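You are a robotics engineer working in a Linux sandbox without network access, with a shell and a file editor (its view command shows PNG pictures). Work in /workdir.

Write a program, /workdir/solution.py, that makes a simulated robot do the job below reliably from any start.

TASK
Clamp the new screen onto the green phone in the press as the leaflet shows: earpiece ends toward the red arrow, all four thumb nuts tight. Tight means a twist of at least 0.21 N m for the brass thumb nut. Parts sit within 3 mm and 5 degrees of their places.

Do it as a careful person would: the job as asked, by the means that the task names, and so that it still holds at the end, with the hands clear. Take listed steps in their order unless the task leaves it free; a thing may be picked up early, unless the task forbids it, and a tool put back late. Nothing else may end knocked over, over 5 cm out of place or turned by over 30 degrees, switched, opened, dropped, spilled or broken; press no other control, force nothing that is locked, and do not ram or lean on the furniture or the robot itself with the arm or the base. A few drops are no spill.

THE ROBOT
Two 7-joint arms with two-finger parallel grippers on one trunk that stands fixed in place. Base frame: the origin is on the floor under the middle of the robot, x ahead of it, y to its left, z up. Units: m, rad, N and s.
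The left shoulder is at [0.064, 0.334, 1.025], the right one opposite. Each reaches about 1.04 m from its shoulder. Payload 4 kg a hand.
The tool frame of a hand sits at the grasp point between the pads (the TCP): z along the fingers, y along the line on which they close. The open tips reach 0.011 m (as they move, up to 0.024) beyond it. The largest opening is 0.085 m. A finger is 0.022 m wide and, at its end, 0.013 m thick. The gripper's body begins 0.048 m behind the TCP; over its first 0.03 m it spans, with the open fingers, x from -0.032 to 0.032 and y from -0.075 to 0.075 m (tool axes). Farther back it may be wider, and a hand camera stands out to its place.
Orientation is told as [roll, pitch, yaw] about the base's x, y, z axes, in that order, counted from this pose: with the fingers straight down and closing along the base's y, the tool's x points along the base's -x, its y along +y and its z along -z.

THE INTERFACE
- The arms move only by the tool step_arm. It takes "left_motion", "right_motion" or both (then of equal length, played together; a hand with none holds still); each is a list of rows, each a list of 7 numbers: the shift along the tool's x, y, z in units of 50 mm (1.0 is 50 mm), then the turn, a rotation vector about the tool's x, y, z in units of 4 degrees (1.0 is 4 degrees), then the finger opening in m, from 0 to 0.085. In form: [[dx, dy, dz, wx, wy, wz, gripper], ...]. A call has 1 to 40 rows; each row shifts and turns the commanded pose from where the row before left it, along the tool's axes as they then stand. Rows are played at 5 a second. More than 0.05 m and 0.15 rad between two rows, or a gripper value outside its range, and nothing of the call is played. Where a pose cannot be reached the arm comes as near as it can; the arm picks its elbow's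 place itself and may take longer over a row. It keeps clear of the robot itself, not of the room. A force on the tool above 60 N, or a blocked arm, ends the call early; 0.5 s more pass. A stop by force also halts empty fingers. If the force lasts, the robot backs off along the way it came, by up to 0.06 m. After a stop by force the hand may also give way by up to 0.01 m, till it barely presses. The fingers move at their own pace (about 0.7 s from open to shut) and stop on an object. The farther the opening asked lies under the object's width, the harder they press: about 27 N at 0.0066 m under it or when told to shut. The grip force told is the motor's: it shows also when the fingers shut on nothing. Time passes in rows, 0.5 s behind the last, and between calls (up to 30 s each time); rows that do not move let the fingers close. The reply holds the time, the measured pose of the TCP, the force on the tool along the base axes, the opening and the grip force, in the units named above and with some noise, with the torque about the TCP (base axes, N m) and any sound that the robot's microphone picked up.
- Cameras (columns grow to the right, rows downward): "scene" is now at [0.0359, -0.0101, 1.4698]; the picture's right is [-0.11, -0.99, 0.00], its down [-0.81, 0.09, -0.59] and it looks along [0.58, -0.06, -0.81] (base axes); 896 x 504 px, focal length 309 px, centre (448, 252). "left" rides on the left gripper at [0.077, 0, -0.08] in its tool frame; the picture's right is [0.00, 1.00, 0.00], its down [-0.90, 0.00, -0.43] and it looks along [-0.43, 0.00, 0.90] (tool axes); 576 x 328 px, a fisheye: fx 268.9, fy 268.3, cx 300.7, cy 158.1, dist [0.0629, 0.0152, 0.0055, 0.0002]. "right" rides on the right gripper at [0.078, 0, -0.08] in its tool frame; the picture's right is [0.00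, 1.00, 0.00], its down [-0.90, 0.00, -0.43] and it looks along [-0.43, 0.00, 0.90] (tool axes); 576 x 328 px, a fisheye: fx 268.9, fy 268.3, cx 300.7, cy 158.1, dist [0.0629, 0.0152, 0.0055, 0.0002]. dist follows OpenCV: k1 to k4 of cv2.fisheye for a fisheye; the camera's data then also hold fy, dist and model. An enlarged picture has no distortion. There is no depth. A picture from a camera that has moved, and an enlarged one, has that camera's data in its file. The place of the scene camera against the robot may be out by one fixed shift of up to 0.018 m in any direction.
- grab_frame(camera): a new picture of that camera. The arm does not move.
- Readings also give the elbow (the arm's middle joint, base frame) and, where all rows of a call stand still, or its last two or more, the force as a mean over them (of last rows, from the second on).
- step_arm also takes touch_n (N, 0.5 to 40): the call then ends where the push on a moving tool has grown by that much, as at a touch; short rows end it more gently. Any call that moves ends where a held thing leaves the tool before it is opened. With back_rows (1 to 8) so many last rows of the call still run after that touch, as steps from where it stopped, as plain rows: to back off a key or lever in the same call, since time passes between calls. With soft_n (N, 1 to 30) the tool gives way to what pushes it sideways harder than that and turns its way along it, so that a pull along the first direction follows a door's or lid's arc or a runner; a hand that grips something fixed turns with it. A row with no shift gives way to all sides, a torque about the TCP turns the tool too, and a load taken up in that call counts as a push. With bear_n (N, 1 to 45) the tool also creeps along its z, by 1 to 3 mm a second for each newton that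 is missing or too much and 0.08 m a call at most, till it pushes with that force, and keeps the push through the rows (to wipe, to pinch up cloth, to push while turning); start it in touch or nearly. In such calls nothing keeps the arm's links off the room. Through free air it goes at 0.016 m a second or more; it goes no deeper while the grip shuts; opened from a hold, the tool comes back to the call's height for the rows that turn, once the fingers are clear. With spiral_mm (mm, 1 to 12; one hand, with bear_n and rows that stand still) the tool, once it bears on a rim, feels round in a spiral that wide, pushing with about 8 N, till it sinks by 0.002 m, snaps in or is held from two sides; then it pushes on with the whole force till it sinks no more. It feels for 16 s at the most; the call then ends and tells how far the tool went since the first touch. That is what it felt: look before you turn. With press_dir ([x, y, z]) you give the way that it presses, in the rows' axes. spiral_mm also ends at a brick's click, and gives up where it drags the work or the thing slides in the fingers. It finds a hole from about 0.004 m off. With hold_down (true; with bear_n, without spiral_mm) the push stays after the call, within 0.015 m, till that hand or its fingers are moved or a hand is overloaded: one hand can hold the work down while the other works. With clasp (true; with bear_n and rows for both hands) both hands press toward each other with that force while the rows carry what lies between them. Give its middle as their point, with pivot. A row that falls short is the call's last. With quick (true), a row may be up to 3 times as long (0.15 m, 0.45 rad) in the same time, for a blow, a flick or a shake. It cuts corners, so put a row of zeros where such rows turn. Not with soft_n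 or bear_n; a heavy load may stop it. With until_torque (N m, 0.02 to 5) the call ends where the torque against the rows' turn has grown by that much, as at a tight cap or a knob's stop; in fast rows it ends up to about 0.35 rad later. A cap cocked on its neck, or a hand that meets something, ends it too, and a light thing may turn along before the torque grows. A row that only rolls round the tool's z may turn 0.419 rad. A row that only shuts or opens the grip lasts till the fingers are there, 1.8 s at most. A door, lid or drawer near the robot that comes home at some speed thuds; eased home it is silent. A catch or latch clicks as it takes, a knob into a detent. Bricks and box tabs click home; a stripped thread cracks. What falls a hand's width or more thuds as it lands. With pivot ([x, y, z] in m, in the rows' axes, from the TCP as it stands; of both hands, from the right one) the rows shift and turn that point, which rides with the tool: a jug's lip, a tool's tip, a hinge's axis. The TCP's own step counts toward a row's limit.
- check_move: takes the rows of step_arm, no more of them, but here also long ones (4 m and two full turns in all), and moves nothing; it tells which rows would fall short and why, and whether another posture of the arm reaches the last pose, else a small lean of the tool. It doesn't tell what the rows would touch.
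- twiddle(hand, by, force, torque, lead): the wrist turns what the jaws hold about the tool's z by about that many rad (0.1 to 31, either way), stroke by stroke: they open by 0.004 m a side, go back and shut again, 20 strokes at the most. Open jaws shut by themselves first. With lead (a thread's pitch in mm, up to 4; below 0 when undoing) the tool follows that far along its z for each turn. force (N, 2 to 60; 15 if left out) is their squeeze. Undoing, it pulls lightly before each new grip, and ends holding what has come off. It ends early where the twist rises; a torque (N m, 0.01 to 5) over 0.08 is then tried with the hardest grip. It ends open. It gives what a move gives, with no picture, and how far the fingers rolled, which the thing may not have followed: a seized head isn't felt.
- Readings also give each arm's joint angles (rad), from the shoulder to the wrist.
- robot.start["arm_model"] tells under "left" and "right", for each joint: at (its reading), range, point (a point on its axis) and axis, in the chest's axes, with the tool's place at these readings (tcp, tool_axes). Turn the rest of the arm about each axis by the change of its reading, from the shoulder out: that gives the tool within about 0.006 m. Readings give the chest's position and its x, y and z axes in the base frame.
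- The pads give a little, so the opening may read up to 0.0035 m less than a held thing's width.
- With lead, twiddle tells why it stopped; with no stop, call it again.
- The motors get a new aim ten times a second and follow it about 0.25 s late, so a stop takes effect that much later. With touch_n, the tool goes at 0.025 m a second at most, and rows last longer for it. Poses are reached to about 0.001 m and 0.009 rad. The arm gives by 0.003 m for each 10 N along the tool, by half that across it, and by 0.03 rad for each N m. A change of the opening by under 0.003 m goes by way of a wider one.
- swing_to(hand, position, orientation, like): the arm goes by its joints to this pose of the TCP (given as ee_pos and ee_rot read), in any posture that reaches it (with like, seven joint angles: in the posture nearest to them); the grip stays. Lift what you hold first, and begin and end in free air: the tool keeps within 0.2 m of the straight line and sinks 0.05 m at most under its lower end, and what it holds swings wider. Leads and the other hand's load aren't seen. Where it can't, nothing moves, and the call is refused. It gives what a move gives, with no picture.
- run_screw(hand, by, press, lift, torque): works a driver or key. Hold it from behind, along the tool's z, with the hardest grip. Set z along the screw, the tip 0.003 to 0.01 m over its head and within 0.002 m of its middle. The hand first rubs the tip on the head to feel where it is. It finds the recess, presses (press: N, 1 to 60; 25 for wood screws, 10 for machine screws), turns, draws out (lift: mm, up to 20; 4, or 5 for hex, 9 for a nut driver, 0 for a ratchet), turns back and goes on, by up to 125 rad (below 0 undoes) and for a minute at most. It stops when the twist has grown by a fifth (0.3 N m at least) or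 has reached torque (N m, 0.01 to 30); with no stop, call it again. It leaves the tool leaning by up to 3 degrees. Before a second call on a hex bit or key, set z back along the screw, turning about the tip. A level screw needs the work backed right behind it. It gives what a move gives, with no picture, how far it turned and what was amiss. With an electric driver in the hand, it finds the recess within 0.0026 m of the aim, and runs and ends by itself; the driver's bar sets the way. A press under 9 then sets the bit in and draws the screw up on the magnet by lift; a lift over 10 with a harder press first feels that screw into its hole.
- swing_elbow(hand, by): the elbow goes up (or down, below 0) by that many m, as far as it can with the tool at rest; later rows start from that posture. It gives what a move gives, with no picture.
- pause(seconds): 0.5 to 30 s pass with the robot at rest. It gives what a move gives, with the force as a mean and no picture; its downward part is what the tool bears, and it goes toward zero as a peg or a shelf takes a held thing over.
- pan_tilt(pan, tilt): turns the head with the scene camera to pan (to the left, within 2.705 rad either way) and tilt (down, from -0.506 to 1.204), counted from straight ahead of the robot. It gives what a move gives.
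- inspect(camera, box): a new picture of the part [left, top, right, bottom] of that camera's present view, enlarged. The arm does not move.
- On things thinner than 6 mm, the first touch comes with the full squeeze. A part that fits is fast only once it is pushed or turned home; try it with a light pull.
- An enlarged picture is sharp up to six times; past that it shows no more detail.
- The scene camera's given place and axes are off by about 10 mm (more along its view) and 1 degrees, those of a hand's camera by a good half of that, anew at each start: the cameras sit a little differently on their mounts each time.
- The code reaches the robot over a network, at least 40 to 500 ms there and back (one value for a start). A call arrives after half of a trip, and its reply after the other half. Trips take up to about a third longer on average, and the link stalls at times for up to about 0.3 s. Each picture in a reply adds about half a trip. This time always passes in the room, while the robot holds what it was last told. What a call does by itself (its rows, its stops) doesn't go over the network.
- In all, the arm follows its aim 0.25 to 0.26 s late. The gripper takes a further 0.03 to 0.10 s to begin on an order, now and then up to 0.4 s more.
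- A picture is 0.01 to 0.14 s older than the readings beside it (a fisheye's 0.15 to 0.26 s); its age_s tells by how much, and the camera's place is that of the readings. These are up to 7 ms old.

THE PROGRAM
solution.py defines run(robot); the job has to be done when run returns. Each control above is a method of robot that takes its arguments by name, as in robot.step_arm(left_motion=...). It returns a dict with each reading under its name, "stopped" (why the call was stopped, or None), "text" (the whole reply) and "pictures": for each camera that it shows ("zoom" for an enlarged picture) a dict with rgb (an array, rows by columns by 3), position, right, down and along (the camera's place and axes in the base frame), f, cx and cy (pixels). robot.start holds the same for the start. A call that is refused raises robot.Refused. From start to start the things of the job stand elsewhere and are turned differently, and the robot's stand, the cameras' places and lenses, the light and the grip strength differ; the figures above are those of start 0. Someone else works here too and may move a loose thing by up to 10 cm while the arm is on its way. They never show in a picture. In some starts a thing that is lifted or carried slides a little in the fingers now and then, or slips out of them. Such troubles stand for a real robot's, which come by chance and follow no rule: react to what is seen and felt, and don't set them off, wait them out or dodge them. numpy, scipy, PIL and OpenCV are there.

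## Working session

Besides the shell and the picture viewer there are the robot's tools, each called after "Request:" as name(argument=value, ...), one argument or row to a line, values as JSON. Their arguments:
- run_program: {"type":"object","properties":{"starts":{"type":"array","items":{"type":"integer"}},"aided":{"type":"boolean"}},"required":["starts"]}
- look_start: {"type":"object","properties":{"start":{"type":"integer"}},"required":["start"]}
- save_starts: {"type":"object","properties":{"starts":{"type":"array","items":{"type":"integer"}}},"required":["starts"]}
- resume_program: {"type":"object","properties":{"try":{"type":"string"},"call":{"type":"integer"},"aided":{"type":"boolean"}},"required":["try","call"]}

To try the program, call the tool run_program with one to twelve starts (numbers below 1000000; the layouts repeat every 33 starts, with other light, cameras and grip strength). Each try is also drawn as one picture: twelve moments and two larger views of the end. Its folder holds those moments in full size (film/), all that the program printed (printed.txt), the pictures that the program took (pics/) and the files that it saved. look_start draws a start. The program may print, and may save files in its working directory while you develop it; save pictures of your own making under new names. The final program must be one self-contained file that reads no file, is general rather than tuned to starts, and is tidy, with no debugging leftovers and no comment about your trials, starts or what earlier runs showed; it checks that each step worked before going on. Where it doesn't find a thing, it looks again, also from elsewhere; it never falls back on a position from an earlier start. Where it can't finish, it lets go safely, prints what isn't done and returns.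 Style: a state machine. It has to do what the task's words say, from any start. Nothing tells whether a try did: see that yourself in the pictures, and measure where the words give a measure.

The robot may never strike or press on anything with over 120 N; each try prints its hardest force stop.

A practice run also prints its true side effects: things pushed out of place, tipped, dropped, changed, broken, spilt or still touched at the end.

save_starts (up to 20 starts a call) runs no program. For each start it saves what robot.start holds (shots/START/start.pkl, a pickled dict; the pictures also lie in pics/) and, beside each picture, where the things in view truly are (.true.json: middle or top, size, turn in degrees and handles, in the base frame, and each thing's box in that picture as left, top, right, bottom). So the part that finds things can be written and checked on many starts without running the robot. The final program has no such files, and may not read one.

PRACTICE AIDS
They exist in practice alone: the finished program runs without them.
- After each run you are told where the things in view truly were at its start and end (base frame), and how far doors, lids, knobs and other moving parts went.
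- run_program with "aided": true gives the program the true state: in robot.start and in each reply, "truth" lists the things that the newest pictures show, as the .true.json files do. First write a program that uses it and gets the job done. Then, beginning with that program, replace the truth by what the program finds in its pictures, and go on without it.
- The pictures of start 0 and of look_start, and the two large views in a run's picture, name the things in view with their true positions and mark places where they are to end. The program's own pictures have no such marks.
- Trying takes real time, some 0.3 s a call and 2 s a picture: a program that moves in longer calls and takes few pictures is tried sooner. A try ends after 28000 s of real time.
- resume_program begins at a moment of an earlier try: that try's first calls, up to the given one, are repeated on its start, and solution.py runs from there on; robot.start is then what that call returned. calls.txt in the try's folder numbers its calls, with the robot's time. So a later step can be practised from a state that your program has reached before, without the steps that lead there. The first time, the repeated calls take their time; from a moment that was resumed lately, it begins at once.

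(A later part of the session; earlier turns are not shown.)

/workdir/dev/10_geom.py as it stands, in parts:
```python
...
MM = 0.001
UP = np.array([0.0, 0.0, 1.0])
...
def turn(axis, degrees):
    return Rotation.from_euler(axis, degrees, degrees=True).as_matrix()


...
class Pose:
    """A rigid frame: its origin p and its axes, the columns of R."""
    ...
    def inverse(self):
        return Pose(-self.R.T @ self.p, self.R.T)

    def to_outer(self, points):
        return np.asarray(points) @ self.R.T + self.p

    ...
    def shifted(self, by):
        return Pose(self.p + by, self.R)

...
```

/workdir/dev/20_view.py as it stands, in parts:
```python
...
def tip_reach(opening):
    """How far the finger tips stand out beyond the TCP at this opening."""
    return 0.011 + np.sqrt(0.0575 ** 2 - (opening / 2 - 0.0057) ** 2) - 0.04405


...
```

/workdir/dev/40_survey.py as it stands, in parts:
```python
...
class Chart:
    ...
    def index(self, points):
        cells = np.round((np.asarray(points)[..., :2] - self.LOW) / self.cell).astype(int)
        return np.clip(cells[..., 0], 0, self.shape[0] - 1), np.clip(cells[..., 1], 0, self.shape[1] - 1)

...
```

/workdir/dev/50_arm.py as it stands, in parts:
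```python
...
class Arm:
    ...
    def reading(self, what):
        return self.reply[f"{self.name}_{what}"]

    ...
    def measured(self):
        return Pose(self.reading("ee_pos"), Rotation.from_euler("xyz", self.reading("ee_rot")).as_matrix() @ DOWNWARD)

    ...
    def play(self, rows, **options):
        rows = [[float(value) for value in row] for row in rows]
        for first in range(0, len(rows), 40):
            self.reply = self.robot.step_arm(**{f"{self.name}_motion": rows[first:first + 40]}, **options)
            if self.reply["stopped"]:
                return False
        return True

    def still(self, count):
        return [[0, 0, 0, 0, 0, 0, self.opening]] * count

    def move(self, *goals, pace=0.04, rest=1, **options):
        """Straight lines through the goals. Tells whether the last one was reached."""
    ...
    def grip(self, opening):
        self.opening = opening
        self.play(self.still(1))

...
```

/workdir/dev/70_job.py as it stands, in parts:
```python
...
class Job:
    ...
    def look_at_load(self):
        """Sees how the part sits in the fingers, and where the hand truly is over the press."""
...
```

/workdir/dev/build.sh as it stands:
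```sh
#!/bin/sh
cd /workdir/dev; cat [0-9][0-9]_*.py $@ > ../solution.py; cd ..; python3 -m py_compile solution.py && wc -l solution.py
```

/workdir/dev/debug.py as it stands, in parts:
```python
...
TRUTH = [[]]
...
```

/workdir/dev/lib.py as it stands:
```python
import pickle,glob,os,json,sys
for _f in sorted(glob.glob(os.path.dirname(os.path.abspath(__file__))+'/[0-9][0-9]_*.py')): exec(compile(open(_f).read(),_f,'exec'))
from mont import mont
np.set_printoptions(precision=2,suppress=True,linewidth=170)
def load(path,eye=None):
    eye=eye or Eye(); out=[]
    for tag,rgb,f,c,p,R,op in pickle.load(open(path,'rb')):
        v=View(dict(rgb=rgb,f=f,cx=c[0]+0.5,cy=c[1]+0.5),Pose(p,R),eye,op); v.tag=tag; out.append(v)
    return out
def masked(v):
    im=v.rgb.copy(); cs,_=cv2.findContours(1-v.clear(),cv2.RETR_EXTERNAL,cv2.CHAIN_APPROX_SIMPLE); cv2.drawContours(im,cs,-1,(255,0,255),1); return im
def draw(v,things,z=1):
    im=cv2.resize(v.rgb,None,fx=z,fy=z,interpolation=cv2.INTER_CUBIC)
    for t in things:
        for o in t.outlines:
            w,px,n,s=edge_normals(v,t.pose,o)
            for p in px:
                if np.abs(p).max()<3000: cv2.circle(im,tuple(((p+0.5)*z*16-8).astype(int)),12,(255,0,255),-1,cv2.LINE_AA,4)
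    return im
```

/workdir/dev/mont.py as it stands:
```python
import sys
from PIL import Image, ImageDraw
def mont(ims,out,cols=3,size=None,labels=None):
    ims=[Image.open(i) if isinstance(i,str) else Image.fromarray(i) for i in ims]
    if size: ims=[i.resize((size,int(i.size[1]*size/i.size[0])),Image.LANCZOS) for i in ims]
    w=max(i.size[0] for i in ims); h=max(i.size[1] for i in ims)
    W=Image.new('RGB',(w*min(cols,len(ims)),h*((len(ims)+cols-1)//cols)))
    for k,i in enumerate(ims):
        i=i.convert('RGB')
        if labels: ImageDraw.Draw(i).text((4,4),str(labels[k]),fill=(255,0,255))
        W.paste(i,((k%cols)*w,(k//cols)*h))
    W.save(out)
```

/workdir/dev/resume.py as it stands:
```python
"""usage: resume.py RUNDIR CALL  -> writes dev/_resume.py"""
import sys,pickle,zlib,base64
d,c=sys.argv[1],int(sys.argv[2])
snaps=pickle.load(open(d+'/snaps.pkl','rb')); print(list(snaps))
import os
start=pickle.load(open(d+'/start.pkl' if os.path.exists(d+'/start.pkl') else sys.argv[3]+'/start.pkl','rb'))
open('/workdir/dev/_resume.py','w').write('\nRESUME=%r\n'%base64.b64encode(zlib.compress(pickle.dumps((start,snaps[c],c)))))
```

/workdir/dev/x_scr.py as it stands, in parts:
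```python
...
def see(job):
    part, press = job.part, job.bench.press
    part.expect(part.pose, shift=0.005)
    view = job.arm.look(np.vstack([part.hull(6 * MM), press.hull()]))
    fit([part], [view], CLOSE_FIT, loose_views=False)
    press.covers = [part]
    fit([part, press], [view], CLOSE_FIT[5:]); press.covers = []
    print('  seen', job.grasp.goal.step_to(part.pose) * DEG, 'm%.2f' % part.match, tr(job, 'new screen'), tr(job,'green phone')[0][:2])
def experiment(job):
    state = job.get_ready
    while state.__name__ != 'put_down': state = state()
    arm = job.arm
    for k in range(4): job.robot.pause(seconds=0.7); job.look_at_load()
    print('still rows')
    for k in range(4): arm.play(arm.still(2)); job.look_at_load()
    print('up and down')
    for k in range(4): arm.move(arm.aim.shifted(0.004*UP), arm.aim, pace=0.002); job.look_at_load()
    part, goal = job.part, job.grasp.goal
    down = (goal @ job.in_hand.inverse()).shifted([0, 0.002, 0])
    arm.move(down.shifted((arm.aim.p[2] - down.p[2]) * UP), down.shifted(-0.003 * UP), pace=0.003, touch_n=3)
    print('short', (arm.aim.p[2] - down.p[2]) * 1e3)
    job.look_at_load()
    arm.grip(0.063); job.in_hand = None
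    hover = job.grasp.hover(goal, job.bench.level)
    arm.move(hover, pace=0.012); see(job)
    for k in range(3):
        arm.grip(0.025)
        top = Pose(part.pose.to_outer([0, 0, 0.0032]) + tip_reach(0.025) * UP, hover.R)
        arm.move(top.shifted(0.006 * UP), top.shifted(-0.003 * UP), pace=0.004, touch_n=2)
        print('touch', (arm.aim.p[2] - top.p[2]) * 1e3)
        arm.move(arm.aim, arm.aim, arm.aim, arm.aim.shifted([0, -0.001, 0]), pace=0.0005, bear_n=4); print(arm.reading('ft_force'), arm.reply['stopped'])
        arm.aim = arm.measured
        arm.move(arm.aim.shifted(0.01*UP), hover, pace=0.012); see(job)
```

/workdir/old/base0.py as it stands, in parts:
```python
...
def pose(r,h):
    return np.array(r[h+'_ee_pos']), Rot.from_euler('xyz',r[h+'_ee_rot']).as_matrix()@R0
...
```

Request:
resume_program(
  try="009_start14",
  call=67,
  aided=true,
)

```text
start 14: the program ran to its end; ended at 234 s after 59 calls; force stops 0; side effects: none; picture: runs/015_start14/film.png
truly, at the start (base frame, m): orange rubber pad middle [0.445, 0.04, 0.753], turned -82.0 degrees; screenless green phone middle [0.361, -0.099, 0.752], turned -62.0 degrees; white-edged new screen middle [0.596, -0.051, 0.753], turned 178.0 degrees; orange rubber pad middle [0.604, 0.086, 0.753], turned 117.0 degrees; clear press plate middle [0.506, -0.336, 0.757], turned 0.0 degrees; brass thumb nut middle [0.624, -0.213, 0.747], turned 136.0 degrees; brass thumb nut middle [0.349, -0.449, 0.747], turned -141.0 degrees; brass thumb nut middle [0.65, -0.154, 0.747], turned -12.0 degrees; brass thumb nut middle [0.385, -0.362, 0.747], turned 135.0 degrees; leaflet middle [0.814, -0.256, 0.873], turned -91.0 degrees; travel charger middle [0.519, 0.244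, 0.748], turned -96.0 degrees; earphones middle [0.615, 0.245, 0.748], turned -87.0 degrees
truly, at the end (base frame, m): orange rubber pad middle [0.48, -0.165, 0.754], turned -90.0 degrees; screenless green phone middle [0.481, -0.166, 0.761], turned -90.0 degrees; white-edged new screen middle [0.481, -0.163, 0.766], turned -90.0 degrees; orange rubber pad middle [0.604, 0.086, 0.753], turned 117.0 degrees; clear press plate middle [0.506, -0.336, 0.757], turned 0.0 degrees; brass thumb nut middle [0.624, -0.213, 0.747], turned 136.0 degrees; brass thumb nut middle [0.349, -0.449, 0.747], turned -141.0 degrees; brass thumb nut middle [0.65, -0.154, 0.747], turned -12.0 degrees; brass thumb nut middle [0.385, -0.362, 0.747], turned 135.0 degrees; leaflet middle [0.814, -0.256, 0.873], turned -91.0 degrees; mailer right front ear middle [0.361, 0.43, 0.741], turned to -0.0 degrees (shut 90.0, open 0.0); mailer right inner wall middle [0.445, 0.358, 0.741], turned to 0.0 degrees (shut 90.0, open 0.0); mailer right wall top middle [0.445, 0.39, 0.741], turned to 0.0 degrees (shut 90.0, open 0.0); flip phone middle [0.4, 0.245, 0.748], turned -86.0 degrees; mailer right outer wall middle [0.445, 0.422, 0.741], turned to -0.0 degrees (shut 90.0, open 0.0); mailer front wall middle [0.36, 0.545, 0.741], turned to 0.0 degrees (shut 90.0, open 0.0)
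truly, parts that move: mailer right front ear turns from 90 (shut) to 0 (open) degrees: -0 at the start, -0 to -0 on the way, -0 at the end; mailer right inner wall turns from 90 (shut) to 0 (open) degrees: 0 at the start, 0 to 0 on the way, 0 at the end; mailer right wall top turns from 90 (shut) to 0 (open) degrees: 0 at the start, 0 to 0 on the way, 0 at the end; mailer right outer wall turns from 90 (shut) to 0 (open) degrees: -0 at the start, -0 to -0 on the way, -0 at the end; mailer front wall turns from 90 (shut) to 0 (open) degrees: 0 at the start, 0 to 0 on the way, 0 at the end
ad m0.98/0.96 off [ 0.71 -0.02  5.34  0.09  0.29 -0.18] slip [-0.85 -0.35  1.09  0.67  0.01  0.09]
[82 180s] look_at_load m0.96/0.95 off [-0.12  0.24  5.38  0.19  0.22 -0.18] slip [-0.82 -0.32  1.13  0.61  0.05  0.09]
[84 182s] look_at_load m0.96/0.95 off [-0.2   0.2   5.32  0.11  0.31 -0.17] slip [-0.83 -0.34  1.11  0.68 -0.02  0.08]
[86 184s] look_at_load m0.96/0.95 off [-0.18  0.21  5.29  0.11  0.25 -0.18] slip [-0.81 -0.35  1.14  0.68  0.04  0.09]
[88 185s] look_at_load m0.96/0.94 off [-0.18  0.21  5.27  0.16  0.26 -0.18] slip [-0.81 -0.33  1.15  0.64  0.02  0.09]
[90 187s] look_at_load m0.96/0.95 off [-0.19  0.19  5.29  0.12  0.28 -0.16] slip [-0.82 -0.33  1.13  0.67  0.    0.08]
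still rows
[92 189s] look_at_load m0.96/0.94 off [-0.18  0.22  5.26  0.12  0.24 -0.18] slip [-0.81 -0.35  1.16  0.67  0.04  0.09]
[94 190s] look_at_load m0.96/0.95 off [-0.18  0.21  5.27  0.1   0.26 -0.17] slip [-0.81 -0.35  1.15  0.69  0.03  0.08]
[96 192s] look_at_load m0.96/0.95 off [-0.19  0.2   5.3   0.17  0.28 -0.18] slip [-0.82 -0.33  1.13  0.62  0.    0.1 ]
[98 193s] look_at_load m0.96/0.95 off [-0.19  0.21  5.28  0.14  0.27 -0.18] slip [-0.81 -0.34  1.15  0.66  0.02  0.09]
up and down
[100 196s] look_at_load m0.96/0.95 off [ 0.88  0.09  4.66  0.15  0.24 -0.21] slip [-0.84 -0.33  1.12  0.62  0.02  0.09]
[102 198s] look_at_load m0.96/0.96 off [ 0.68  0.16  4.87  0.08  0.24 -0.17] slip [-0.85 -0.35  1.13  0.69  0.02  0.08]
[104 201s] look_at_load m0.96/0.96 off [-0.38 -0.5   5.98  0.19  0.22 -0.17] slip [-0.81 -0.32  1.17  0.59  0.06  0.09]
[106 203s] look_at_load m0.96/0.96 off [-0.    0.67  6.26  0.15  0.29 -0.15] slip [-0.81 -0.34  1.2   0.65  0.05  0.09]
short 0.5863870509777991
[108 205s] look_at_load m0.99/0.95 off [ 1.18  2.28  0.92  0.08  0.19 -0.17] slip [-0.86 -0.4   1.15  0.72  0.01  0.1 ]
  seen [ 0.27  2.46  0.17  1.87  0.12 -0.6 ] m1.00 [([0.48, -0.163, 0.766], -90.0, 2, [0.764, 0.769])] ([0.48, -0.165, 0.761], -90.0)
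touch -0.13840481596594234
[-0.9, 0.1, 3.9] None
  seen [ 0.74  2.38  0.09  1.9   0.02 -0.53] m1.00 [([0.48, -0.163, 0.766], -90.0, 2, [0.764, 0.769])] ([0.48, -0.166, 0.761], -90.0)
touch 0.4463165974557537
[-0.5, 0.1, 4.6] None
  seen [ 0.92  2.33  0.07  1.92  0.02 -0.5 ] m0.99 [([0.481, -0.163, 0.766], -90.0, 2, [0.764, 0.769])] ([0.48, -0.166, 0.761], -90.0)
touch 0.7601901030757086
[-0.2, 0.9, 4.7] None
  seen [ 1.4   2.23  0.1   1.93  0.02 -0.56] m1.00 [([0.481, -0.163, 0.766], -90.0, 2, [0.764, 0.769])] ([0.481, -0.166, 0.761], -90.0)
```

```bash
cd /workdir; cat $(ls -d runs/* | tail -1)/printed.txt
```

```text
[67 0s] choose screen r c0.1 y180 p0 r0.0 x0 z0.2 o63 goal [ 480.43 -165.74  764.52]
[70 158s] approach m1.00 [596.69 -50.74 752.55] tilt 2.1 | true [596. -51. 753.] tilt 2 yaw 178.0 r c0.1 y180 p0 r0.0 x0 z0.2 o63 goal [ 480.43 -165.74  764.52]
[74 167s] take width 55.3 force 31
[76 173s] look_at_load m0.99/0.95 off [ 1.46  0.23 42.7  -0.77 -0.01 -0.21] slip [-0.87 -0.4   1.12  0.64 -0.03  0.11]
[78 176s] look_at_load m0.96/0.94 off [-1.47 -0.82  4.3  -0.06 -0.32  0.34] slip [-0.79 -0.4   1.23  0.7   0.13  0.09]
[80 178s] look_at_load m0.98/0.96 off [ 0.71 -0.02  5.34  0.09  0.29 -0.18] slip [-0.85 -0.35  1.09  0.67  0.01  0.09]
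[82 180s] look_at_load m0.96/0.95 off [-0.12  0.24  5.38  0.19  0.22 -0.18] slip [-0.82 -0.32  1.13  0.61  0.05  0.09]
[84 182s] look_at_load m0.96/0.95 off [-0.2   0.2   5.32  0.11  0.31 -0.17] slip [-0.83 -0.34  1.11  0.68 -0.02  0.08]
[86 184s] look_at_load m0.96/0.95 off [-0.18  0.21  5.29  0.11  0.25 -0.18] slip [-0.81 -0.35  1.14  0.68  0.04  0.09]
[88 185s] look_at_load m0.96/0.94 off [-0.18  0.21  5.27  0.16  0.26 -0.18] slip [-0.81 -0.33  1.15  0.64  0.02  0.09]
[90 187s] look_at_load m0.96/0.95 off [-0.19  0.19  5.29  0.12  0.28 -0.16] slip [-0.82 -0.33  1.13  0.67  0.    0.08]
still rows
[92 189s] look_at_load m0.96/0.94 off [-0.18  0.22  5.26  0.12  0.24 -0.18] slip [-0.81 -0.35  1.16  0.67  0.04  0.09]
[94 190s] look_at_load m0.96/0.95 off [-0.18  0.21  5.27  0.1   0.26 -0.17] slip [-0.81 -0.35  1.15  0.69  0.03  0.08]
[96 192s] look_at_load m0.96/0.95 off [-0.19  0.2   5.3   0.17  0.28 -0.18] slip [-0.82 -0.33  1.13  0.62  0.    0.1 ]
[98 193s] look_at_load m0.96/0.95 off [-0.19  0.21  5.28  0.14  0.27 -0.18] slip [-0.81 -0.34  1.15  0.66  0.02  0.09]
up and down
[100 196s] look_at_load m0.96/0.95 off [ 0.88  0.09  4.66  0.15  0.24 -0.21] slip [-0.84 -0.33  1.12  0.62  0.02  0.09]
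[102 198s] look_at_load m0.96/0.96 off [ 0.68  0.16  4.87  0.08  0.24 -0.17] slip [-0.85 -0.35  1.13  0.69  0.02  0.08]
[104 201s] look_at_load m0.96/0.96 off [-0.38 -0.5   5.98  0.19  0.22 -0.17] slip [-0.81 -0.32  1.17  0.59  0.06  0.09]
[106 203s] look_at_load m0.96/0.96 off [-0.    0.67  6.26  0.15  0.29 -0.15] slip [-0.81 -0.34  1.2   0.65  0.05  0.09]
short 0.5863870509777991
[108 205s] look_at_load m0.99/0.95 off [ 1.18  2.28  0.92  0.08  0.19 -0.17] slip [-0.86 -0.4   1.15  0.72  0.01  0.1 ]
  seen [ 0.27  2.46  0.17  1.87  0.12 -0.6 ] m1.00 [([0.48, -0.163, 0.766], -90.0, 2, [0.764, 0.769])] ([0.48, -0.165, 0.761], -90.0)
touch -0.13840481596594234
[-0.9, 0.1, 3.9] None
  seen [ 0.74  2.38  0.09  1.9   0.02 -0.53] m1.00 [([0.48, -0.163, 0.766], -90.0, 2, [0.764, 0.769])] ([0.48, -0.166, 0.761], -90.0)
touch 0.4463165974557537
[-0.5, 0.1, 4.6] None
  seen [ 0.92  2.33  0.07  1.92  0.02 -0.5 ] m0.99 [([0.481, -0.163, 0.766], -90.0, 2, [0.764, 0.769])] ([0.48, -0.166, 0.761], -90.0)
touch 0.7601901030757086
[-0.2, 0.9, 4.7] None
  seen [ 1.4   2.23  0.1   1.93  0.02 -0.56] m1.00 [([0.481, -0.163, 0.766], -90.0, 2, [0.764, 0.769])] ([0.481, -0.166, 0.761], -90.0)
```

```bash
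cd /workdir/dev; python3 - <<'E'
s=open('x_scr.py').read()
s=s[:s.index('def experiment')]+'''
def experiment(job):
    state = job.get_ready
    while state.__name__ != 'line_up': state = state()
    arm = job.arm
    tool = job.look_at_load()
    part, goal = job.part, job.grasp.goal
    down = (goal @ job.in_hand.inverse()).shifted([0, 0.0015, 0])
    arm.move(down.shifted((arm.aim.p[2] - down.p[2]) * UP), down.shifted(0.004*UP), pace=0.01)
    arm.move(down.shifted(-0.003 * UP), pace=0.003, touch_n=3)
    print('short', (arm.aim.p[2] - down.p[2]) * 1e3)
    job.look_at_load()
    arm.grip(0.063); see(job); job.in_hand = None
    hover = job.grasp.hover(goal, job.bench.level)
    arm.move(hover, pace=0.012); see(job)
    for d in ([0,-3,0],[0,-3,0],[4,0,0],[-6,0,0],[0,5,0]):
        arm.grip(0.025)
        top = Pose(part.pose.to_outer([0, 0, 0.0032]) + tip_reach(0.025) * UP, hover.R)
        arm.move(top.shifted(0.006 * UP), top.shifted(-0.003 * UP), pace=0.004, touch_n=2)
        arm.move(arm.aim, arm.aim, arm.aim, arm.aim.shifted(np.array(d)*MM), pace=0.001, bear_n=4); print(d, arm.reading('ft_force'), arm.reply['stopped'])
        arm.aim = arm.measured
        arm.move(arm.aim.shifted(0.01*UP), hover, pace=0.012); see(job)
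'''
open('x_scr.py','w').write(s)
E
./build.sh debug.py _resume.py x_scr.py
```

```text
1419 solution.py
```

Request:
resume_program(
  try="009_start14",
  call=67,
  aided=true,
)

```text
start 14: the program ran to its end; ended at 223 s after 41 calls; force stops 0; side effects: none; picture: runs/016_start14/film.png
truly, at the start (base frame, m): orange rubber pad middle [0.445, 0.04, 0.753], turned -82.0 degrees; screenless green phone middle [0.361, -0.099, 0.752], turned -62.0 degrees; white-edged new screen middle [0.596, -0.051, 0.753], turned 178.0 degrees; orange rubber pad middle [0.604, 0.086, 0.753], turned 117.0 degrees; clear press plate middle [0.506, -0.336, 0.757], turned 0.0 degrees; brass thumb nut middle [0.624, -0.213, 0.747], turned 136.0 degrees; brass thumb nut middle [0.349, -0.449, 0.747], turned -141.0 degrees; brass thumb nut middle [0.65, -0.154, 0.747], turned -12.0 degrees; brass thumb nut middle [0.385, -0.362, 0.747], turned 135.0 degrees; leaflet middle [0.814, -0.256, 0.873], turned -91.0 degrees; travel charger middle [0.519, 0.244, 0.748], turned -96.0 degrees; earphones middle [0.615, 0.245, 0.748], turned -87.0 degrees
truly, at the end (base frame, m): orange rubber pad middle [0.48, -0.165, 0.754], turned -90.0 degrees; screenless green phone middle [0.48, -0.165, 0.761], turned -90.0 degrees; white-edged new screen middle [0.48, -0.164, 0.765], turned -90.0 degrees; orange rubber pad middle [0.604, 0.086, 0.753], turned 117.0 degrees; clear press plate middle [0.506, -0.336, 0.757], turned 0.0 degrees; brass thumb nut middle [0.624, -0.213, 0.747], turned 136.0 degrees; brass thumb nut middle [0.349, -0.449, 0.747], turned -141.0 degrees; brass thumb nut middle [0.65, -0.154, 0.747], turned -12.0 degrees; brass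 thumb nut middle [0.385, -0.362, 0.747], turned 135.0 degrees; leaflet middle [0.814, -0.256, 0.873], turned -91.0 degrees; mailer right front ear middle [0.361, 0.43, 0.741], turned to -0.0 degrees (shut 90.0, open 0.0); mailer right inner wall middle [0.445, 0.358, 0.741], turned to 0.0 degrees (shut 90.0, open 0.0); mailer right wall top middle [0.445, 0.39, 0.741], turned to 0.0 degrees (shut 90.0, open 0.0); flip phone middle [0.4, 0.245, 0.748], turned -86.0 degrees; mailer right outer wall middle [0.445, 0.422, 0.741], turned to -0.0 degrees (shut 90.0, open 0.0); mailer front wall middle [0.36, 0.545, 0.741], turned to 0.0 degrees (shut 90.0, open 0.0)
truly, parts that move: mailer right front ear turns from 90 (shut) to 0 (open) degrees: -0 at the start, -0 to -0 on the way, -0 at the end; mailer right inner wall turns from 90 (shut) to 0 (open) degrees: 0 at the start, 0 to 0 on the way, 0 at the end; mailer right wall top turns from 90 (shut) to 0 (open) degrees: 0 at the start, 0 to 0 on the way, 0 at the end; mailer right outer wall turns from 90 (shut) to 0 (open) degrees: -0 at the start, -0 to -0 on the way, -0 at the end; mailer front wall turns from 90 (shut) to 0 (open) degrees: 0 at the start, 0 to 0 on the way, 0 at the end
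[67 0s] choose screen r c0.1 y180 p0 r0.0 x0 z0.2 o63 goal [ 480.43 -165.74  764.52]
[70 157s] approach m1.00 [596.78 -51.27 753.09] tilt 2.1 | true [596. -51. 753.] tilt 2 yaw 178.0 r c0.1 y180 p0 r0.0 x0 z0.2 o63 goal [ 480.43 -165.74  764.52]
[74 166s] take width 54.7 force 28
[76 171s] look_at_load m1.00/0.95 off [ 0.43  0.01 41.91  0.25  0.45 -0.07] slip [-0.33  0.15  1.76 -0.21 -0.23 -0.08]
short -0.5746212593742417
[79 175s] look_at_load m0.94/0.96 off [-0.02  1.   -0.13  0.29 -0.14 -0.11] slip [-0.28  0.23  1.77 -0.33 -0.15 -0.06]
  seen [ 0.03  0.25 -0.95  0.06  0.02 -0.24] m1.00 [([0.48, -0.165, 0.765], -90.0, 0, [0.764, 0.767])] ([0.48, -0.165, 0.761], -90.0)
  seen [ 0.01  0.23 -0.84 -0.06  0.13 -0.21] m1.00 [([0.48, -0.165, 0.765], -90.0, 0, [0.764, 0.767])] ([0.48, -0.165, 0.761], -90.0)
[0, -3, 0] [-0.4, 2.0, 3.8] None
  seen [ 0.49 -0.44 -0.79 -0.11 -0.03 -0.15] m1.00 [([0.48, -0.166, 0.765], -90.0, 0, [0.764, 0.767])] ([0.48, -0.166, 0.761], -90.0)
[0, -3, 0] [0.0, 2.2, 3.0] None
  seen [ 0.87 -0.46 -0.89 -0.17 -0.07 -0.12] m1.00 [([0.481, -0.166, 0.765], -90.0, 0, [0.764, 0.767])] ([0.48, -0.166, 0.761], -90.0)
[4, 0, 0] [-3.2, 0.2, 2.6] None
  seen [ 1.29 -0.42 -0.85 -0.08  0.   -0.17] m1.00 [([0.481, -0.166, 0.765], -90.0, 0, [0.764, 0.767])] ([0.481, -0.166, 0.761], -90.0)
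[-6, 0, 0] [2.3, -1.5, 4.6] None
  seen [-0.2  -0.34 -0.62  0.05  0.09 -0.21] m1.00 [([0.479, -0.166, 0.765], -90.0, 0, [0.764, 0.767])] ([0.48, -0.166, 0.761], -90.0)
[0, 5, 0] [0.5, -1.6, 2.4] None
  seen [ 0.01  1.19 -0.75 -0.06  0.03 -0.18] m1.00 [([0.48, -0.164, 0.765], -90.0, 0, [0.764, 0.767])] ([0.48, -0.165, 0.761], -90.0)
```

```bash
cd /workdir/dev; cat > x_tol.py <<'E'
def tr(job, name):
    things = TRUTH[0]['things'] if isinstance(TRUTH[0], dict) else TRUTH[0]
    return [(t['centre'], t['yaw'], t['tilt']) for t in things if name in t['name'] and t['centre'][2]>0.77]
def experiment(job):
    state = job.get_ready
    while state.__name__ != 'line_up': state = state()
    arm = job.arm
    job.look_at_load()
    part, goal = job.part, job.grasp.goal
    for d in (3.0, 2.0, 1.5, 1.0, 0):
        down = (goal @ job.in_hand.inverse()).shifted([0, d*MM, 0])
        arm.move(down.shifted((arm.aim.p[2] - down.p[2]) * UP), down.shifted(0.020*UP), down.shifted(-0.003 * UP), pace=0.004, touch_n=3)
        print('plate', d, 'short', (arm.aim.p[2] - down.p[2]) * 1e3, arm.reading('ft_force'))
        job.look_at_load()
        if d: arm.move(down.shifted(0.021*UP), pace=0.005)
    state = job.put_down
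    job.drift = np.zeros(6)
    while state.__name__ != 'line_up': state = state()
    job.look_at_load()
    part, goal = job.part, job.grasp.goal
    for d in (3.5, 2.5, 1.8):
        down = (goal @ job.in_hand.inverse()).shifted([0, d*MM, 0])
        arm.move(down.shifted((arm.aim.p[2] - down.p[2]) * UP), down.shifted(0.004*UP), down.shifted(-0.005 * UP), pace=0.004, touch_n=3)
        print('nut', d, 'short', (arm.aim.p[2] - down.p[2]) * 1e3, arm.reading('ft_force'))
        job.look_at_load()
        arm.play(arm.still(6), bear_n=5); arm.aim=arm.measured; print(arm.reading('ft_force'))
        job.look_at_load()
        if d > 2: print('lift', arm.move(down.shifted(0.006*UP), pace=0.003, touch_n=5))
    axis = Pose(goal.p)
    base = axis.inverse() @ arm.aim
    arm.move(*[axis @ Pose((0,0,0), turn('z', -a)) @ base for a in range(6, 121, 6)], bear_n=4); arm.aim=arm.measured
    job.look_at_load(); print(tr(job,'nut'))
    print('pull', arm.move(arm.aim.shifted(0.004*UP), pace=0.002, touch_n=8), arm.reading('ft_force'))
    job.look_at_load(); print(tr(job,'nut'))
E
python3 resume.py ../runs/009_start14 102; ./build.sh debug.py _resume.py x_tol.py
```

```text
[27, 47, 67, 82, 102, 119]
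1420 solution.py
```

Request:
resume_program(
  try="009_start14",
  call=102,
  aided=true,
)

```text
start 14: the program ran to its end; ended at 315 s after 56 calls; force stops 0; side effects: pr nut is still touched; picture: runs/017_start14/film.png
truly, at the start (base frame, m): orange rubber pad middle [0.445, 0.04, 0.753], turned -82.0 degrees; screenless green phone middle [0.361, -0.099, 0.752], turned -62.0 degrees; white-edged new screen middle [0.596, -0.051, 0.753], turned 178.0 degrees; orange rubber pad middle [0.604, 0.086, 0.753], turned 117.0 degrees; clear press plate middle [0.506, -0.336, 0.757], turned 0.0 degrees; brass thumb nut middle [0.624, -0.213, 0.747], turned 136.0 degrees; brass thumb nut middle [0.349, -0.449, 0.747], turned -141.0 degrees; brass thumb nut middle [0.65, -0.154, 0.747], turned -12.0 degrees; brass thumb nut middle [0.385, -0.362, 0.747], turned 135.0 degrees; leaflet middle [0.814, -0.256, 0.873], turned -91.0 degrees; travel charger middle [0.519, 0.244, 0.748], turned -96.0 degrees; earphones middle [0.615, 0.245, 0.748], turned -87.0 degrees
truly, at the end (base frame, m): orange rubber pad middle [0.48, -0.165, 0.754], turned -90.0 degrees; screenless green phone middle [0.48, -0.166, 0.761], turned -90.0 degrees; white-edged new screen middle [0.48, -0.165, 0.765], turned -90.0 degrees; orange rubber pad middle [0.48, -0.165, 0.769], turned 90.0 degrees; clear press plate middle [0.479, -0.166, 0.789], turned -90.0 degrees; brass thumb nut middle [0.624, -0.213, 0.747], turned 136.0 degrees; brass thumb nut middle [0.349, -0.449, 0.747], turned -141.0 degrees; brass thumb nut middle [0.536, -0.117, 0.794], turned 48.0 degrees; brass thumb nut middle [0.385, -0.362, 0.747], turned 135.0 degrees; leaflet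 middle [0.814, -0.256, 0.873], turned -91.0 degrees; mailer right front ear middle [0.361, 0.43, 0.741], turned to -0.0 degrees (shut 90.0, open 0.0); mailer right inner wall middle [0.445, 0.358, 0.741], turned to 0.0 degrees (shut 90.0, open 0.0); mailer right wall top middle [0.445, 0.39, 0.741], turned to 0.0 degrees (shut 90.0, open 0.0); flip phone middle [0.4, 0.245, 0.748], turned -86.0 degrees; mailer right outer wall middle [0.445, 0.422, 0.741], turned to -0.0 degrees (shut 90.0, open 0.0); travel charger middle [0.519, 0.244, 0.748], turned -96.0 degrees
truly, parts that move: mailer right front ear turns from 90 (shut) to 0 (open) degrees: -0 at the start, -0 to -0 on the way, -0 at the end; mailer right inner wall turns from 90 (shut) to 0 (open) degrees: 0 at the start, 0 to 0 on the way, 0 at the end; mailer right wall top turns from 90 (shut) to 0 (open) degrees: 0 at the start, 0 to 0 on the way, 0 at the end; mailer right outer wall turns from 90 (shut) to 0 (open) degrees: -0 at the start, -0 to -0 on the way, -0 at the end; mailer front wall turns from 90 (shut) to 0 (open) degrees: 0 at the start, 0 to 0 on the way, 0 at the end; mailer right back ear turns from 90 (shut) to 0 (open) degrees: 0 at the start, 0 to 0 on the way, 0 at the end
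6 off [ 1.27  2.16 16.7  -0.17 -0.17 -0.11] slip [-0.15 -0.34  0.58  0.35 -0.43  0.1 ]
plate 1.5 short 16.63139145947101 [-0.3, -0.8, -2.9]
[119 246s] look_at_load m0.52/0.86 off [-2.11  1.99 16.41 -0.5  -0.02  0.41] slip [-0.15 -0.89  0.42  0.71 -0.51  0.11]
plate 1.0 short 1.2915464109163333 [-0.1, 0.0, -1.6]
[122 250s] look_at_load m0.78/0.35 off [-0.57  1.57  0.49 -0.    0.29 -0.1 ] slip [-0.05 -0.69  0.69  0.73 -0.45  0.1 ]
plate 0 short 15.61475160704262 [-0.3, -1.1, -1.6]
[125 254s] look_at_load m0.58/0.88 off [ 2.2  -1.22 15.96 -0.31  0.15 -0.1 ] slip [-0.13 -0.71  1.09  1.05 -0.64  0.14]
[128 259s] put_down short -2.0
[129 259s] check off [-1.18 -1.11 -0.72 -0.09  0.16 -0.04] m0.81 [ 479.11 -166.33  789.72] tilt 0.0 | true [ 479. -166.  789.] tilt 0 yaw -90.0
[129 259s] choose nut r c0.2 y30 p0 r0.0 x0 z3.4 o40 goal [ 536.37 -117.31  788.32]
[134 273s] approach m0.97 [ 649.46 -154.61  747.82] tilt 0.5 | true [ 650. -154.  747.] tilt 0 yaw -12.0 r c0.2 y30 p0 r0.0 x0 z3.4 o40 goal [ 536.37 -117.31  788.32]
[138 282s] take width 27.2 force 31
[140 291s] look_at_load m0.98/0.53 off [-0.25 -0.48 19.76 -0.23  0.16  0.  ] slip [-0.75 -0.31 -0.1  -0.11  0.09 -0.14]
nut 3.5 short 0.8975896123400995 [-0.2, -0.1, 0.2]
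[142 294s] look_at_load m0.98/0.79 off [ 0.21  3.49  0.31  0.06  0.24 -0.06] slip [-0.82 -0.34  0.1  -0.31  0.37 -0.14]
[-0.8, -0.2, 4.9]
[144 296s] look_at_load m1.00/0.77 off [ 0.12  3.4   0.14 -0.04  0.39 -0.05] slip [-0.91 -0.4   0.27 -0.38  0.53 -0.14]
lift True
nut 2.5 short -0.5715182423534637 [-0.3, -0.8, 0.8]
[147 300s] look_at_load m0.98/0.77 off [ 0.24  2.01 -0.54 -0.43 -0.32 -0.06] slip [-0.9  -0.36  0.2  -0.63  0.3  -0.12]
[-1.5, -1.2, 5.9]
[149 302s] look_at_load m0.98/0.76 off [ 0.33  2.03 -0.55 -0.65 -0.35 -0.08] slip [-0.93 -0.33  0.24 -0.83  0.28 -0.11]
lift True
nut 1.8 short -0.6499336121917887 [-0.1, -2.0, 1.5]
[152 305s] look_at_load m1.00/0.37 off [-0.46  0.17 -0.72 -0.43  0.4  -0.2 ] slip [-1.18 -0.35  0.19 -1.25  0.52 -0.12]
[-2.2, -4.9, 5.4]
[154 308s] look_at_load m1.00/0.32 off [-0.64  0.13 -0.65 -0.57  0.51 -0.19] slip [-1.2  -0.36  0.23 -1.38  0.61 -0.15]
[156 313s] look_at_load m1.00/0.68 off [  -0.05    1.18   -3.06    0.14    0.98 -119.87] slip [-1.78 -0.72  1.02 -1.49  0.67 -0.21]
[([0.536, -0.117, 0.794], 48.0, 0)]
pull True [-0.7, -2.9, -2.0]
[158 315s] look_at_load m0.98/0.61 off [  -0.18    0.92   -2.55   -0.41    1.14 -119.81] slip [-1.66 -0.56  0.78 -1.8   0.42 -0.25]
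[([0.536, -0.117, 0.794], 48.0, 0)]
```

```bash
cd /workdir; cat $(ls -d runs/* | tail -1)/printed.txt | head -22
```

```text
[102 0s] choose plate r c0.1 y180 p0 r0.0 x0 z11.2 o30 goal [ 480.29 -165.22  772.72]
[105 222s] approach m0.99 [ 506.35 -335.23  757.36] tilt 0.1 | true [ 506. -336.  757.] tilt 0 yaw 0.0 r c0.1 y180 p0 r0.0 x0 z11.2 o30 goal [ 480.29 -165.22  772.72]
[109 230s] take width 18.1 force 30
[111 237s] look_at_load m0.63/0.81 off [ 0.59 -0.19 35.24 -0.41  0.33 -0.07] slip [-0.12 -0.44  0.44  0.24 -0.31  0.11]
plate 3.0 short 16.467774511769395 [-0.1, 0.1, -0.8]
[113 240s] look_at_load m0.59/0.85 off [ 0.49  2.19 16.4   0.11  0.23 -0.07] slip [-0.09 -0.32  0.47  0.24 -0.35  0.11]
plate 2.0 short 16.436582654898444 [-0.2, 0.1, -1.5]
[116 243s] look_at_load m0.59/0.86 off [ 1.27  2.16 16.7  -0.17 -0.17 -0.11] slip [-0.15 -0.34  0.58  0.35 -0.43  0.1 ]
plate 1.5 short 16.63139145947101 [-0.3, -0.8, -2.9]
[119 246s] look_at_load m0.52/0.86 off [-2.11  1.99 16.41 -0.5  -0.02  0.41] slip [-0.15 -0.89  0.42  0.71 -0.51  0.11]
plate 1.0 short 1.2915464109163333 [-0.1, 0.0, -1.6]
[122 250s] look_at_load m0.78/0.35 off [-0.57  1.57  0.49 -0.    0.29 -0.1 ] slip [-0.05 -0.69  0.69  0.73 -0.45  0.1 ]
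plate 0 short 15.61475160704262 [-0.3, -1.1, -1.6]
[125 254s] look_at_load m0.58/0.88 off [ 2.2  -1.22 15.96 -0.31  0.15 -0.1 ] slip [-0.13 -0.71  1.09  1.05 -0.64  0.14]
[128 259s] put_down short -2.0
[129 259s] check off [-1.18 -1.11 -0.72 -0.09  0.16 -0.04] m0.81 [ 479.11 -166.33  789.72] tilt 0.0 | true [ 479. -166.  789.] tilt 0 yaw -90.0
[129 259s] choose nut r c0.2 y30 p0 r0.0 x0 z3.4 o40 goal [ 536.37 -117.31  788.32]
[134 273s] approach m0.97 [ 649.46 -154.61  747.82] tilt 0.5 | true [ 650. -154.  747.] tilt 0 yaw -12.0 r c0.2 y30 p0 r0.0 x0 z3.4 o40 goal [ 536.37 -117.31  788.32]
[138 282s] take width 27.2 force 31
[140 291s] look_at_load m0.98/0.53 off [-0.25 -0.48 19.76 -0.23  0.16  0.  ] slip [-0.75 -0.31 -0.1  -0.11  0.09 -0.14]
nut 3.5 short 0.8975896123400995 [-0.2, -0.1, 0.2]
[142 294s] look_at_load m0.98/0.79 off [ 0.21  3.49  0.31  0.06  0.24 -0.06] slip [-0.82 -0.34  0.1  -0.31  0.37 -0.14]
```

```bash
cd /workdir/dev; cat > x_bear.py <<'E'
def experiment(job):
    state = job.get_ready
    while state.__name__ != 'line_up': state = state()
    arm = job.arm
    job.look_at_load()
    part, goal = job.part, job.grasp.goal
    down = (goal @ job.in_hand.inverse())
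    for k in range(5):
        arm.move(down.shifted((arm.aim.p[2] - down.p[2]) * UP), down.shifted(0.018*UP), pace=0.01)
        job.look_at_load()
        opts = dict(press_dir=(arm.aim.R.T @ -UP).tolist()) if k % 2 else {}
        arm.play(arm.still(4 if k<2 else 12), bear_n=3, **opts)
        print(k, 'bear', arm.reading('ft_force'), arm.reply['stopped'], arm.reply['text'].splitlines()[-1][:200])
        tool=job.look_at_load()
        arm.aim = arm.aim.shifted((tool.p[2]-arm.aim.p[2])*UP)
E
python3 resume.py ../runs/009_start14 82; ./build.sh debug.py _resume.py x_bear.py
```

```text
[27, 47, 67, 82, 102, 119]
1401 solution.py
```

Request:
resume_program(
  try="009_start14",
  call=82,
  aided=true,
)

```text
start 14: the program ran to its end; ended at 226 s after 29 calls; force stops 0; side effects: pr pad is still touched; picture: runs/018_start14/film.png
truly, at the start (base frame, m): orange rubber pad middle [0.445, 0.04, 0.753], turned -82.0 degrees; screenless green phone middle [0.361, -0.099, 0.752], turned -62.0 degrees; white-edged new screen middle [0.596, -0.051, 0.753], turned 178.0 degrees; orange rubber pad middle [0.604, 0.086, 0.753], turned 117.0 degrees; clear press plate middle [0.506, -0.336, 0.757], turned 0.0 degrees; brass thumb nut middle [0.624, -0.213, 0.747], turned 136.0 degrees; brass thumb nut middle [0.349, -0.449, 0.747], turned -141.0 degrees; brass thumb nut middle [0.65, -0.154, 0.747], turned -12.0 degrees; brass thumb nut middle [0.385, -0.362, 0.747], turned 135.0 degrees; leaflet middle [0.814, -0.256, 0.873], turned -91.0 degrees; travel charger middle [0.519, 0.244, 0.748], turned -96.0 degrees; earphones middle [0.615, 0.245, 0.748], turned -87.0 degrees
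truly, at the end (base frame, m): orange rubber pad middle [0.48, -0.165, 0.754], turned -90.0 degrees; screenless green phone middle [0.48, -0.166, 0.761], turned -90.0 degrees; white-edged new screen middle [0.48, -0.165, 0.765], turned -90.0 degrees; orange rubber pad middle [0.482, -0.167, 0.772], turned 90.0 degrees; clear press plate middle [0.506, -0.336, 0.757], turned 0.0 degrees; brass thumb nut middle [0.624, -0.213, 0.747], turned 136.0 degrees; brass thumb nut middle [0.349, -0.449, 0.747], turned -141.0 degrees; brass thumb nut middle [0.65, -0.154, 0.747], turned -12.0 degrees; brass thumb nut middle [0.385, -0.362, 0.747], turned 135.0 degrees; leaflet middle [0.814, -0.256, 0.873], turned -91.0 degrees; mailer right front ear middle [0.361, 0.43, 0.741], turned to -0.0 degrees (shut 90.0, open 0.0); mailer right inner wall middle [0.445, 0.358, 0.741], turned to 0.0 degrees (shut 90.0, open 0.0); mailer right wall top middle [0.445, 0.39, 0.741], turned to 0.0 degrees (shut 90.0, open 0.0); flip phone middle [0.4, 0.245, 0.748], turned -86.0 degrees; mailer right outer wall middle [0.445, 0.422, 0.741], turned to -0.0 degrees (shut 90.0, open 0.0); mailer front wall middle [0.36, 0.545, 0.741], turned to 0.0 degrees (shut 90.0, open 0.0)
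truly, parts that move: mailer right front ear turns from 90 (shut) to 0 (open) degrees: -0 at the start, -0 to -0 on the way, -0 at the end; mailer right inner wall turns from 90 (shut) to 0 (open) degrees: 0 at the start, 0 to 0 on the way, 0 at the end; mailer right wall top turns from 90 (shut) to 0 (open) degrees: 0 at the start, 0 to 0 on the way, 0 at the end; mailer right outer wall turns from 90 (shut) to 0 (open) degrees: -0 at the start, -0 to -0 on the way, -0 at the end; mailer front wall turns from 90 (shut) to 0 (open) degrees: 0 at the start, 0 to 0 on the way, 0 at the end; mailer right back ear turns from 90 (shut) to 0 (open) degrees: 0 at the start, 0 to 0 on the way, 0 at the end
[82 0s] choose pad r c0.1 y180 p6 r0.0 x0 z1.3 o66 goal [ 480.29 -165.22  767.72]
[85 189s] approach m1.00 [604.16  86.96 752.88] tilt 11.5 | true [604.  86. 753.] tilt 12 yaw 117.0 r c0.1 y180 p6 r0.0 x0 z1.3 o66 goal [ 480.29 -165.22  767.72]
[89 198s] take width 58.9 force 31
[91 203s] look_at_load m1.00/0.95 off [-0.06 -0.15 40.22 -0.04  0.23  0.16] slip [ 0.25 -0.18  0.27 -0.34 -0.22  0.1 ]
[93 205s] look_at_load m1.00/0.94 off [-0.45 -1.49 18.6  -0.    0.14  0.17] slip [ 0.31 -0.13  0.25 -0.38 -0.15  0.08]
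0 bear [0.2, 0.3, -0.5] None head pan, tilt: [-0.251, 1.014]
[95 207s] look_at_load m0.97/0.84 off [-0.06 -1.16 14.33  0.67  0.65  0.13] slip [ 0.25  0.15 -0.11 -1.06 -0.58  0.11]
[97 208s] look_at_load m1.00/0.93 off [ 0.18 -1.07 18.09  0.91  0.33  0.12] slip [ 0.31  0.25  0.01 -1.3  -0.35  0.11]
1 bear [-0.8, -0.2, -0.1] None head pan, tilt: [-0.251, 1.014]
[99 210s] look_at_load m1.00/0.38 off [-0.11 -1.06 14.84  1.62  0.52  0.14] slip [ 0.29  0.54 -0.21 -1.96 -0.49  0.09]
[101 212s] look_at_load m0.97/0.93 off [ 0.24 -0.96 17.27  1.95  0.29  0.14] slip [ 0.34  0.7  -0.11 -2.36 -0.31  0.1 ]
2 bear [0.2, -0.3, -1.1] None head pan, tilt: [-0.251, 1.014]
[103 216s] look_at_load m0.97/0.19 off [ 0.93 -0.95  9.67  3.45  1.05  0.07] slip [ 0.05  1.2  -0.96 -3.82 -1.11  0.18]
[105 217s] look_at_load m0.97/0.28 off [ 1.34 -0.93 15.65  3.8   0.45  0.08] slip [ 0.2   1.34 -0.62 -4.1  -0.49  0.18]
3 bear [-2.1, -0.4, 1.6] None head pan, tilt: [-0.251, 1.014]
[107 221s] look_at_load m0.73/0.14 off [ 1.07  0.53 14.55  4.77  0.87 -0.22] slip [-0.09 -0.49 -6.22 -5.31 -1.07  0.39]
[109 222s] look_at_load m0.69/0.26 off [ 1.97  2.12 24.45  5.01  0.67 -0.03] slip [ -0.19  -2.62 -11.08  -5.29  -0.77   0.28]
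4 bear [-1.9, -0.2, 3.5] None head pan, tilt: [-0.251, 1.014]
[111 226s] look_at_load m0.66/0.19 off [ 2.59  5.61 29.27  5.04  0.89 -0.24] slip [ -0.42  -6.56 -20.23  -5.52  -1.11   0.33]
```

```bash
cd /workdir/dev; python3 - <<'E'
from lib import *
vs=load('../runs/018_start14/views.pkl')
mont([v.rgb for v in vs[1:]],'/tmp/a.png',cols=4,size=400,labels=[v.tag for v in vs[1:]])
print([ (v.tag,round(v.tool.p[2]*1e3,1)) for v in vs])
E
```

```text
[('85 pad', np.float64(832.6)), ('91 pad', np.float64(828.8)), ('93 pad', np.float64(806.9)), ('95 pad', np.float64(803.9)), ('97 pad', np.float64(806.4)), ('99 pad', np.float64(803.2)), ('101 pad', np.float64(805.6)), ('103 pad', np.float64(797.0)), ('105 pad', np.float64(803.4)), ('107 pad', np.float64(796.5)), ('109 pad', np.float64(801.3)), ('111 pad', np.float64(796.8))]
```

View /tmp/a.png

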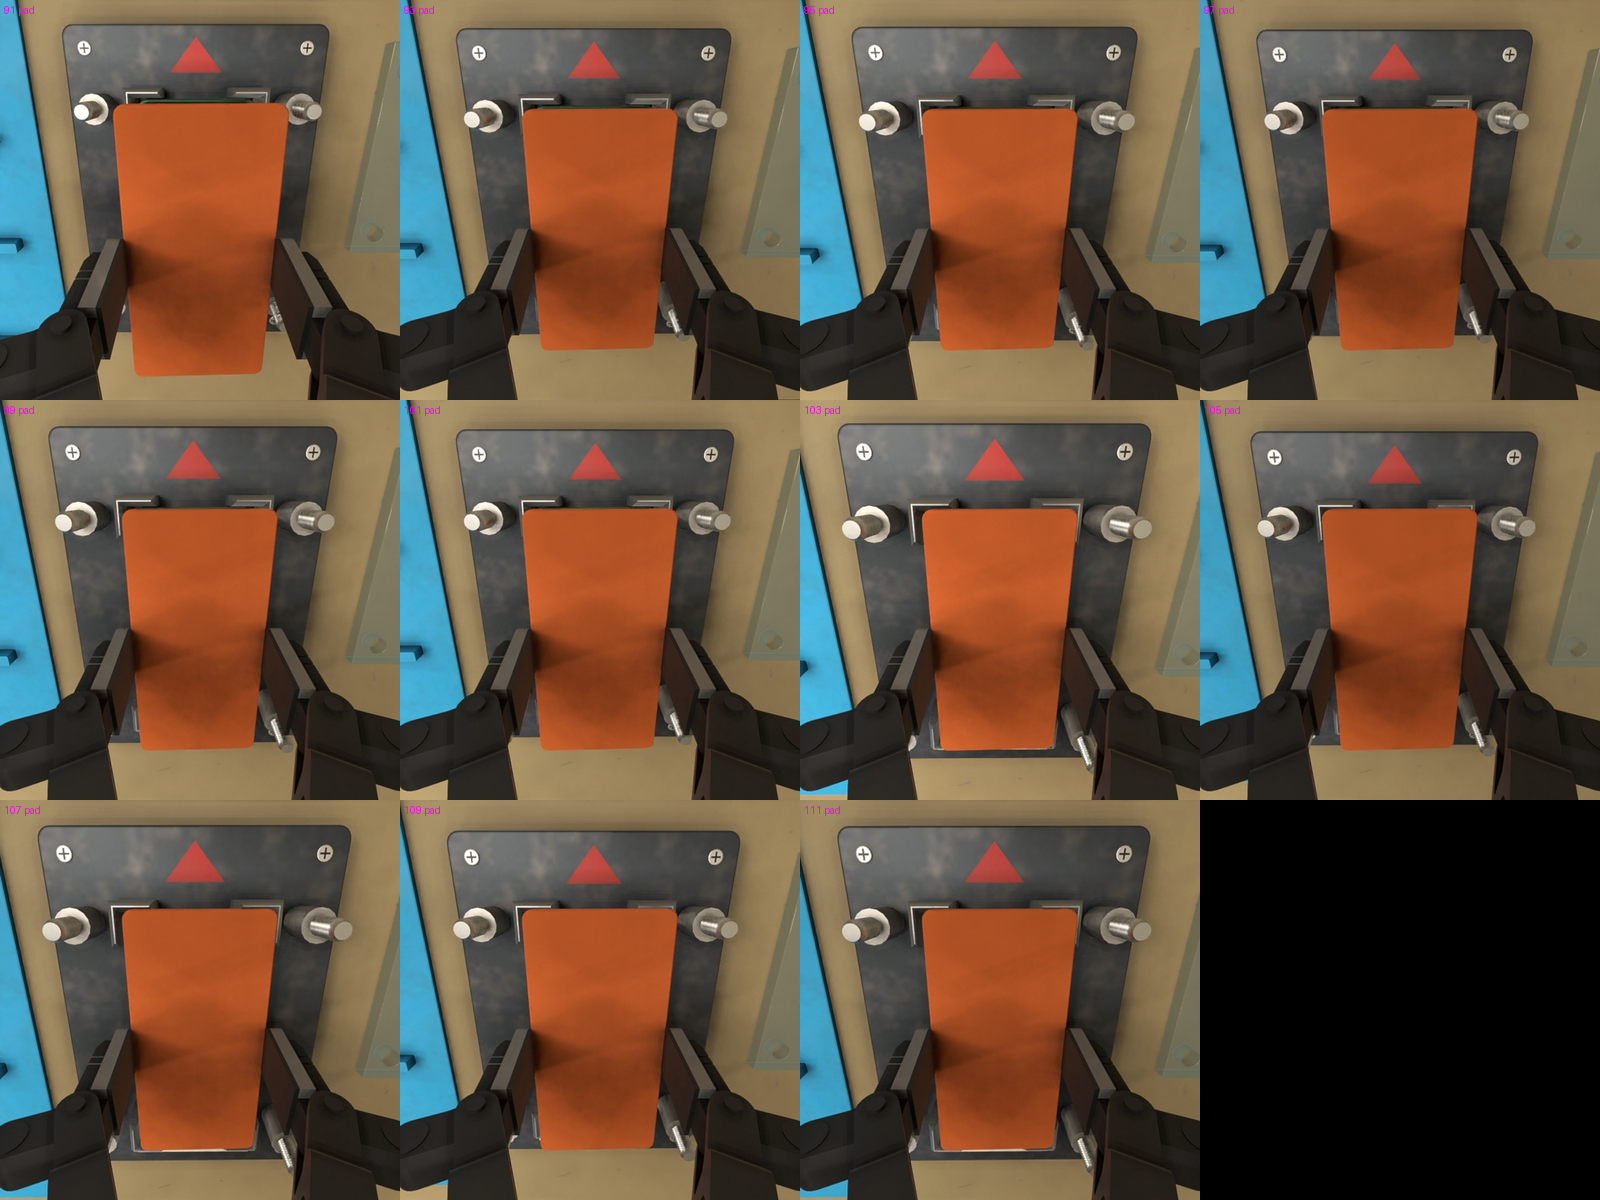

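```bash
cd /workdir/dev; cat > x_bear.py <<'E'
def experiment(job):
    state = job.get_ready
    while state.__name__ != 'line_up': state = state()
    arm = job.arm
    job.look_at_load()
    part, goal = job.part, job.grasp.goal
    down = (goal @ job.in_hand.inverse())
    print('pause')
    for k in range(3):
        job.robot.pause(seconds=6); job.look_at_load()
    print('moves')
    for k in range(3):
        arm.move(down.shifted(0.040*UP), down.shifted(0.025*UP), pace=0.01)
        job.look_at_load()
    print('bear')
    for k in range(3):
        arm.play(arm.still(4), bear_n=3); arm.play(arm.still(1))
        arm.aim = arm.aim.shifted((arm.measured.p[2]-arm.aim.p[2])*UP)
        job.look_at_load(); print(arm.reading('finger_force'), arm.width)
E
./build.sh debug.py _resume.py x_bear.py
```

```text
1405 solution.py
```

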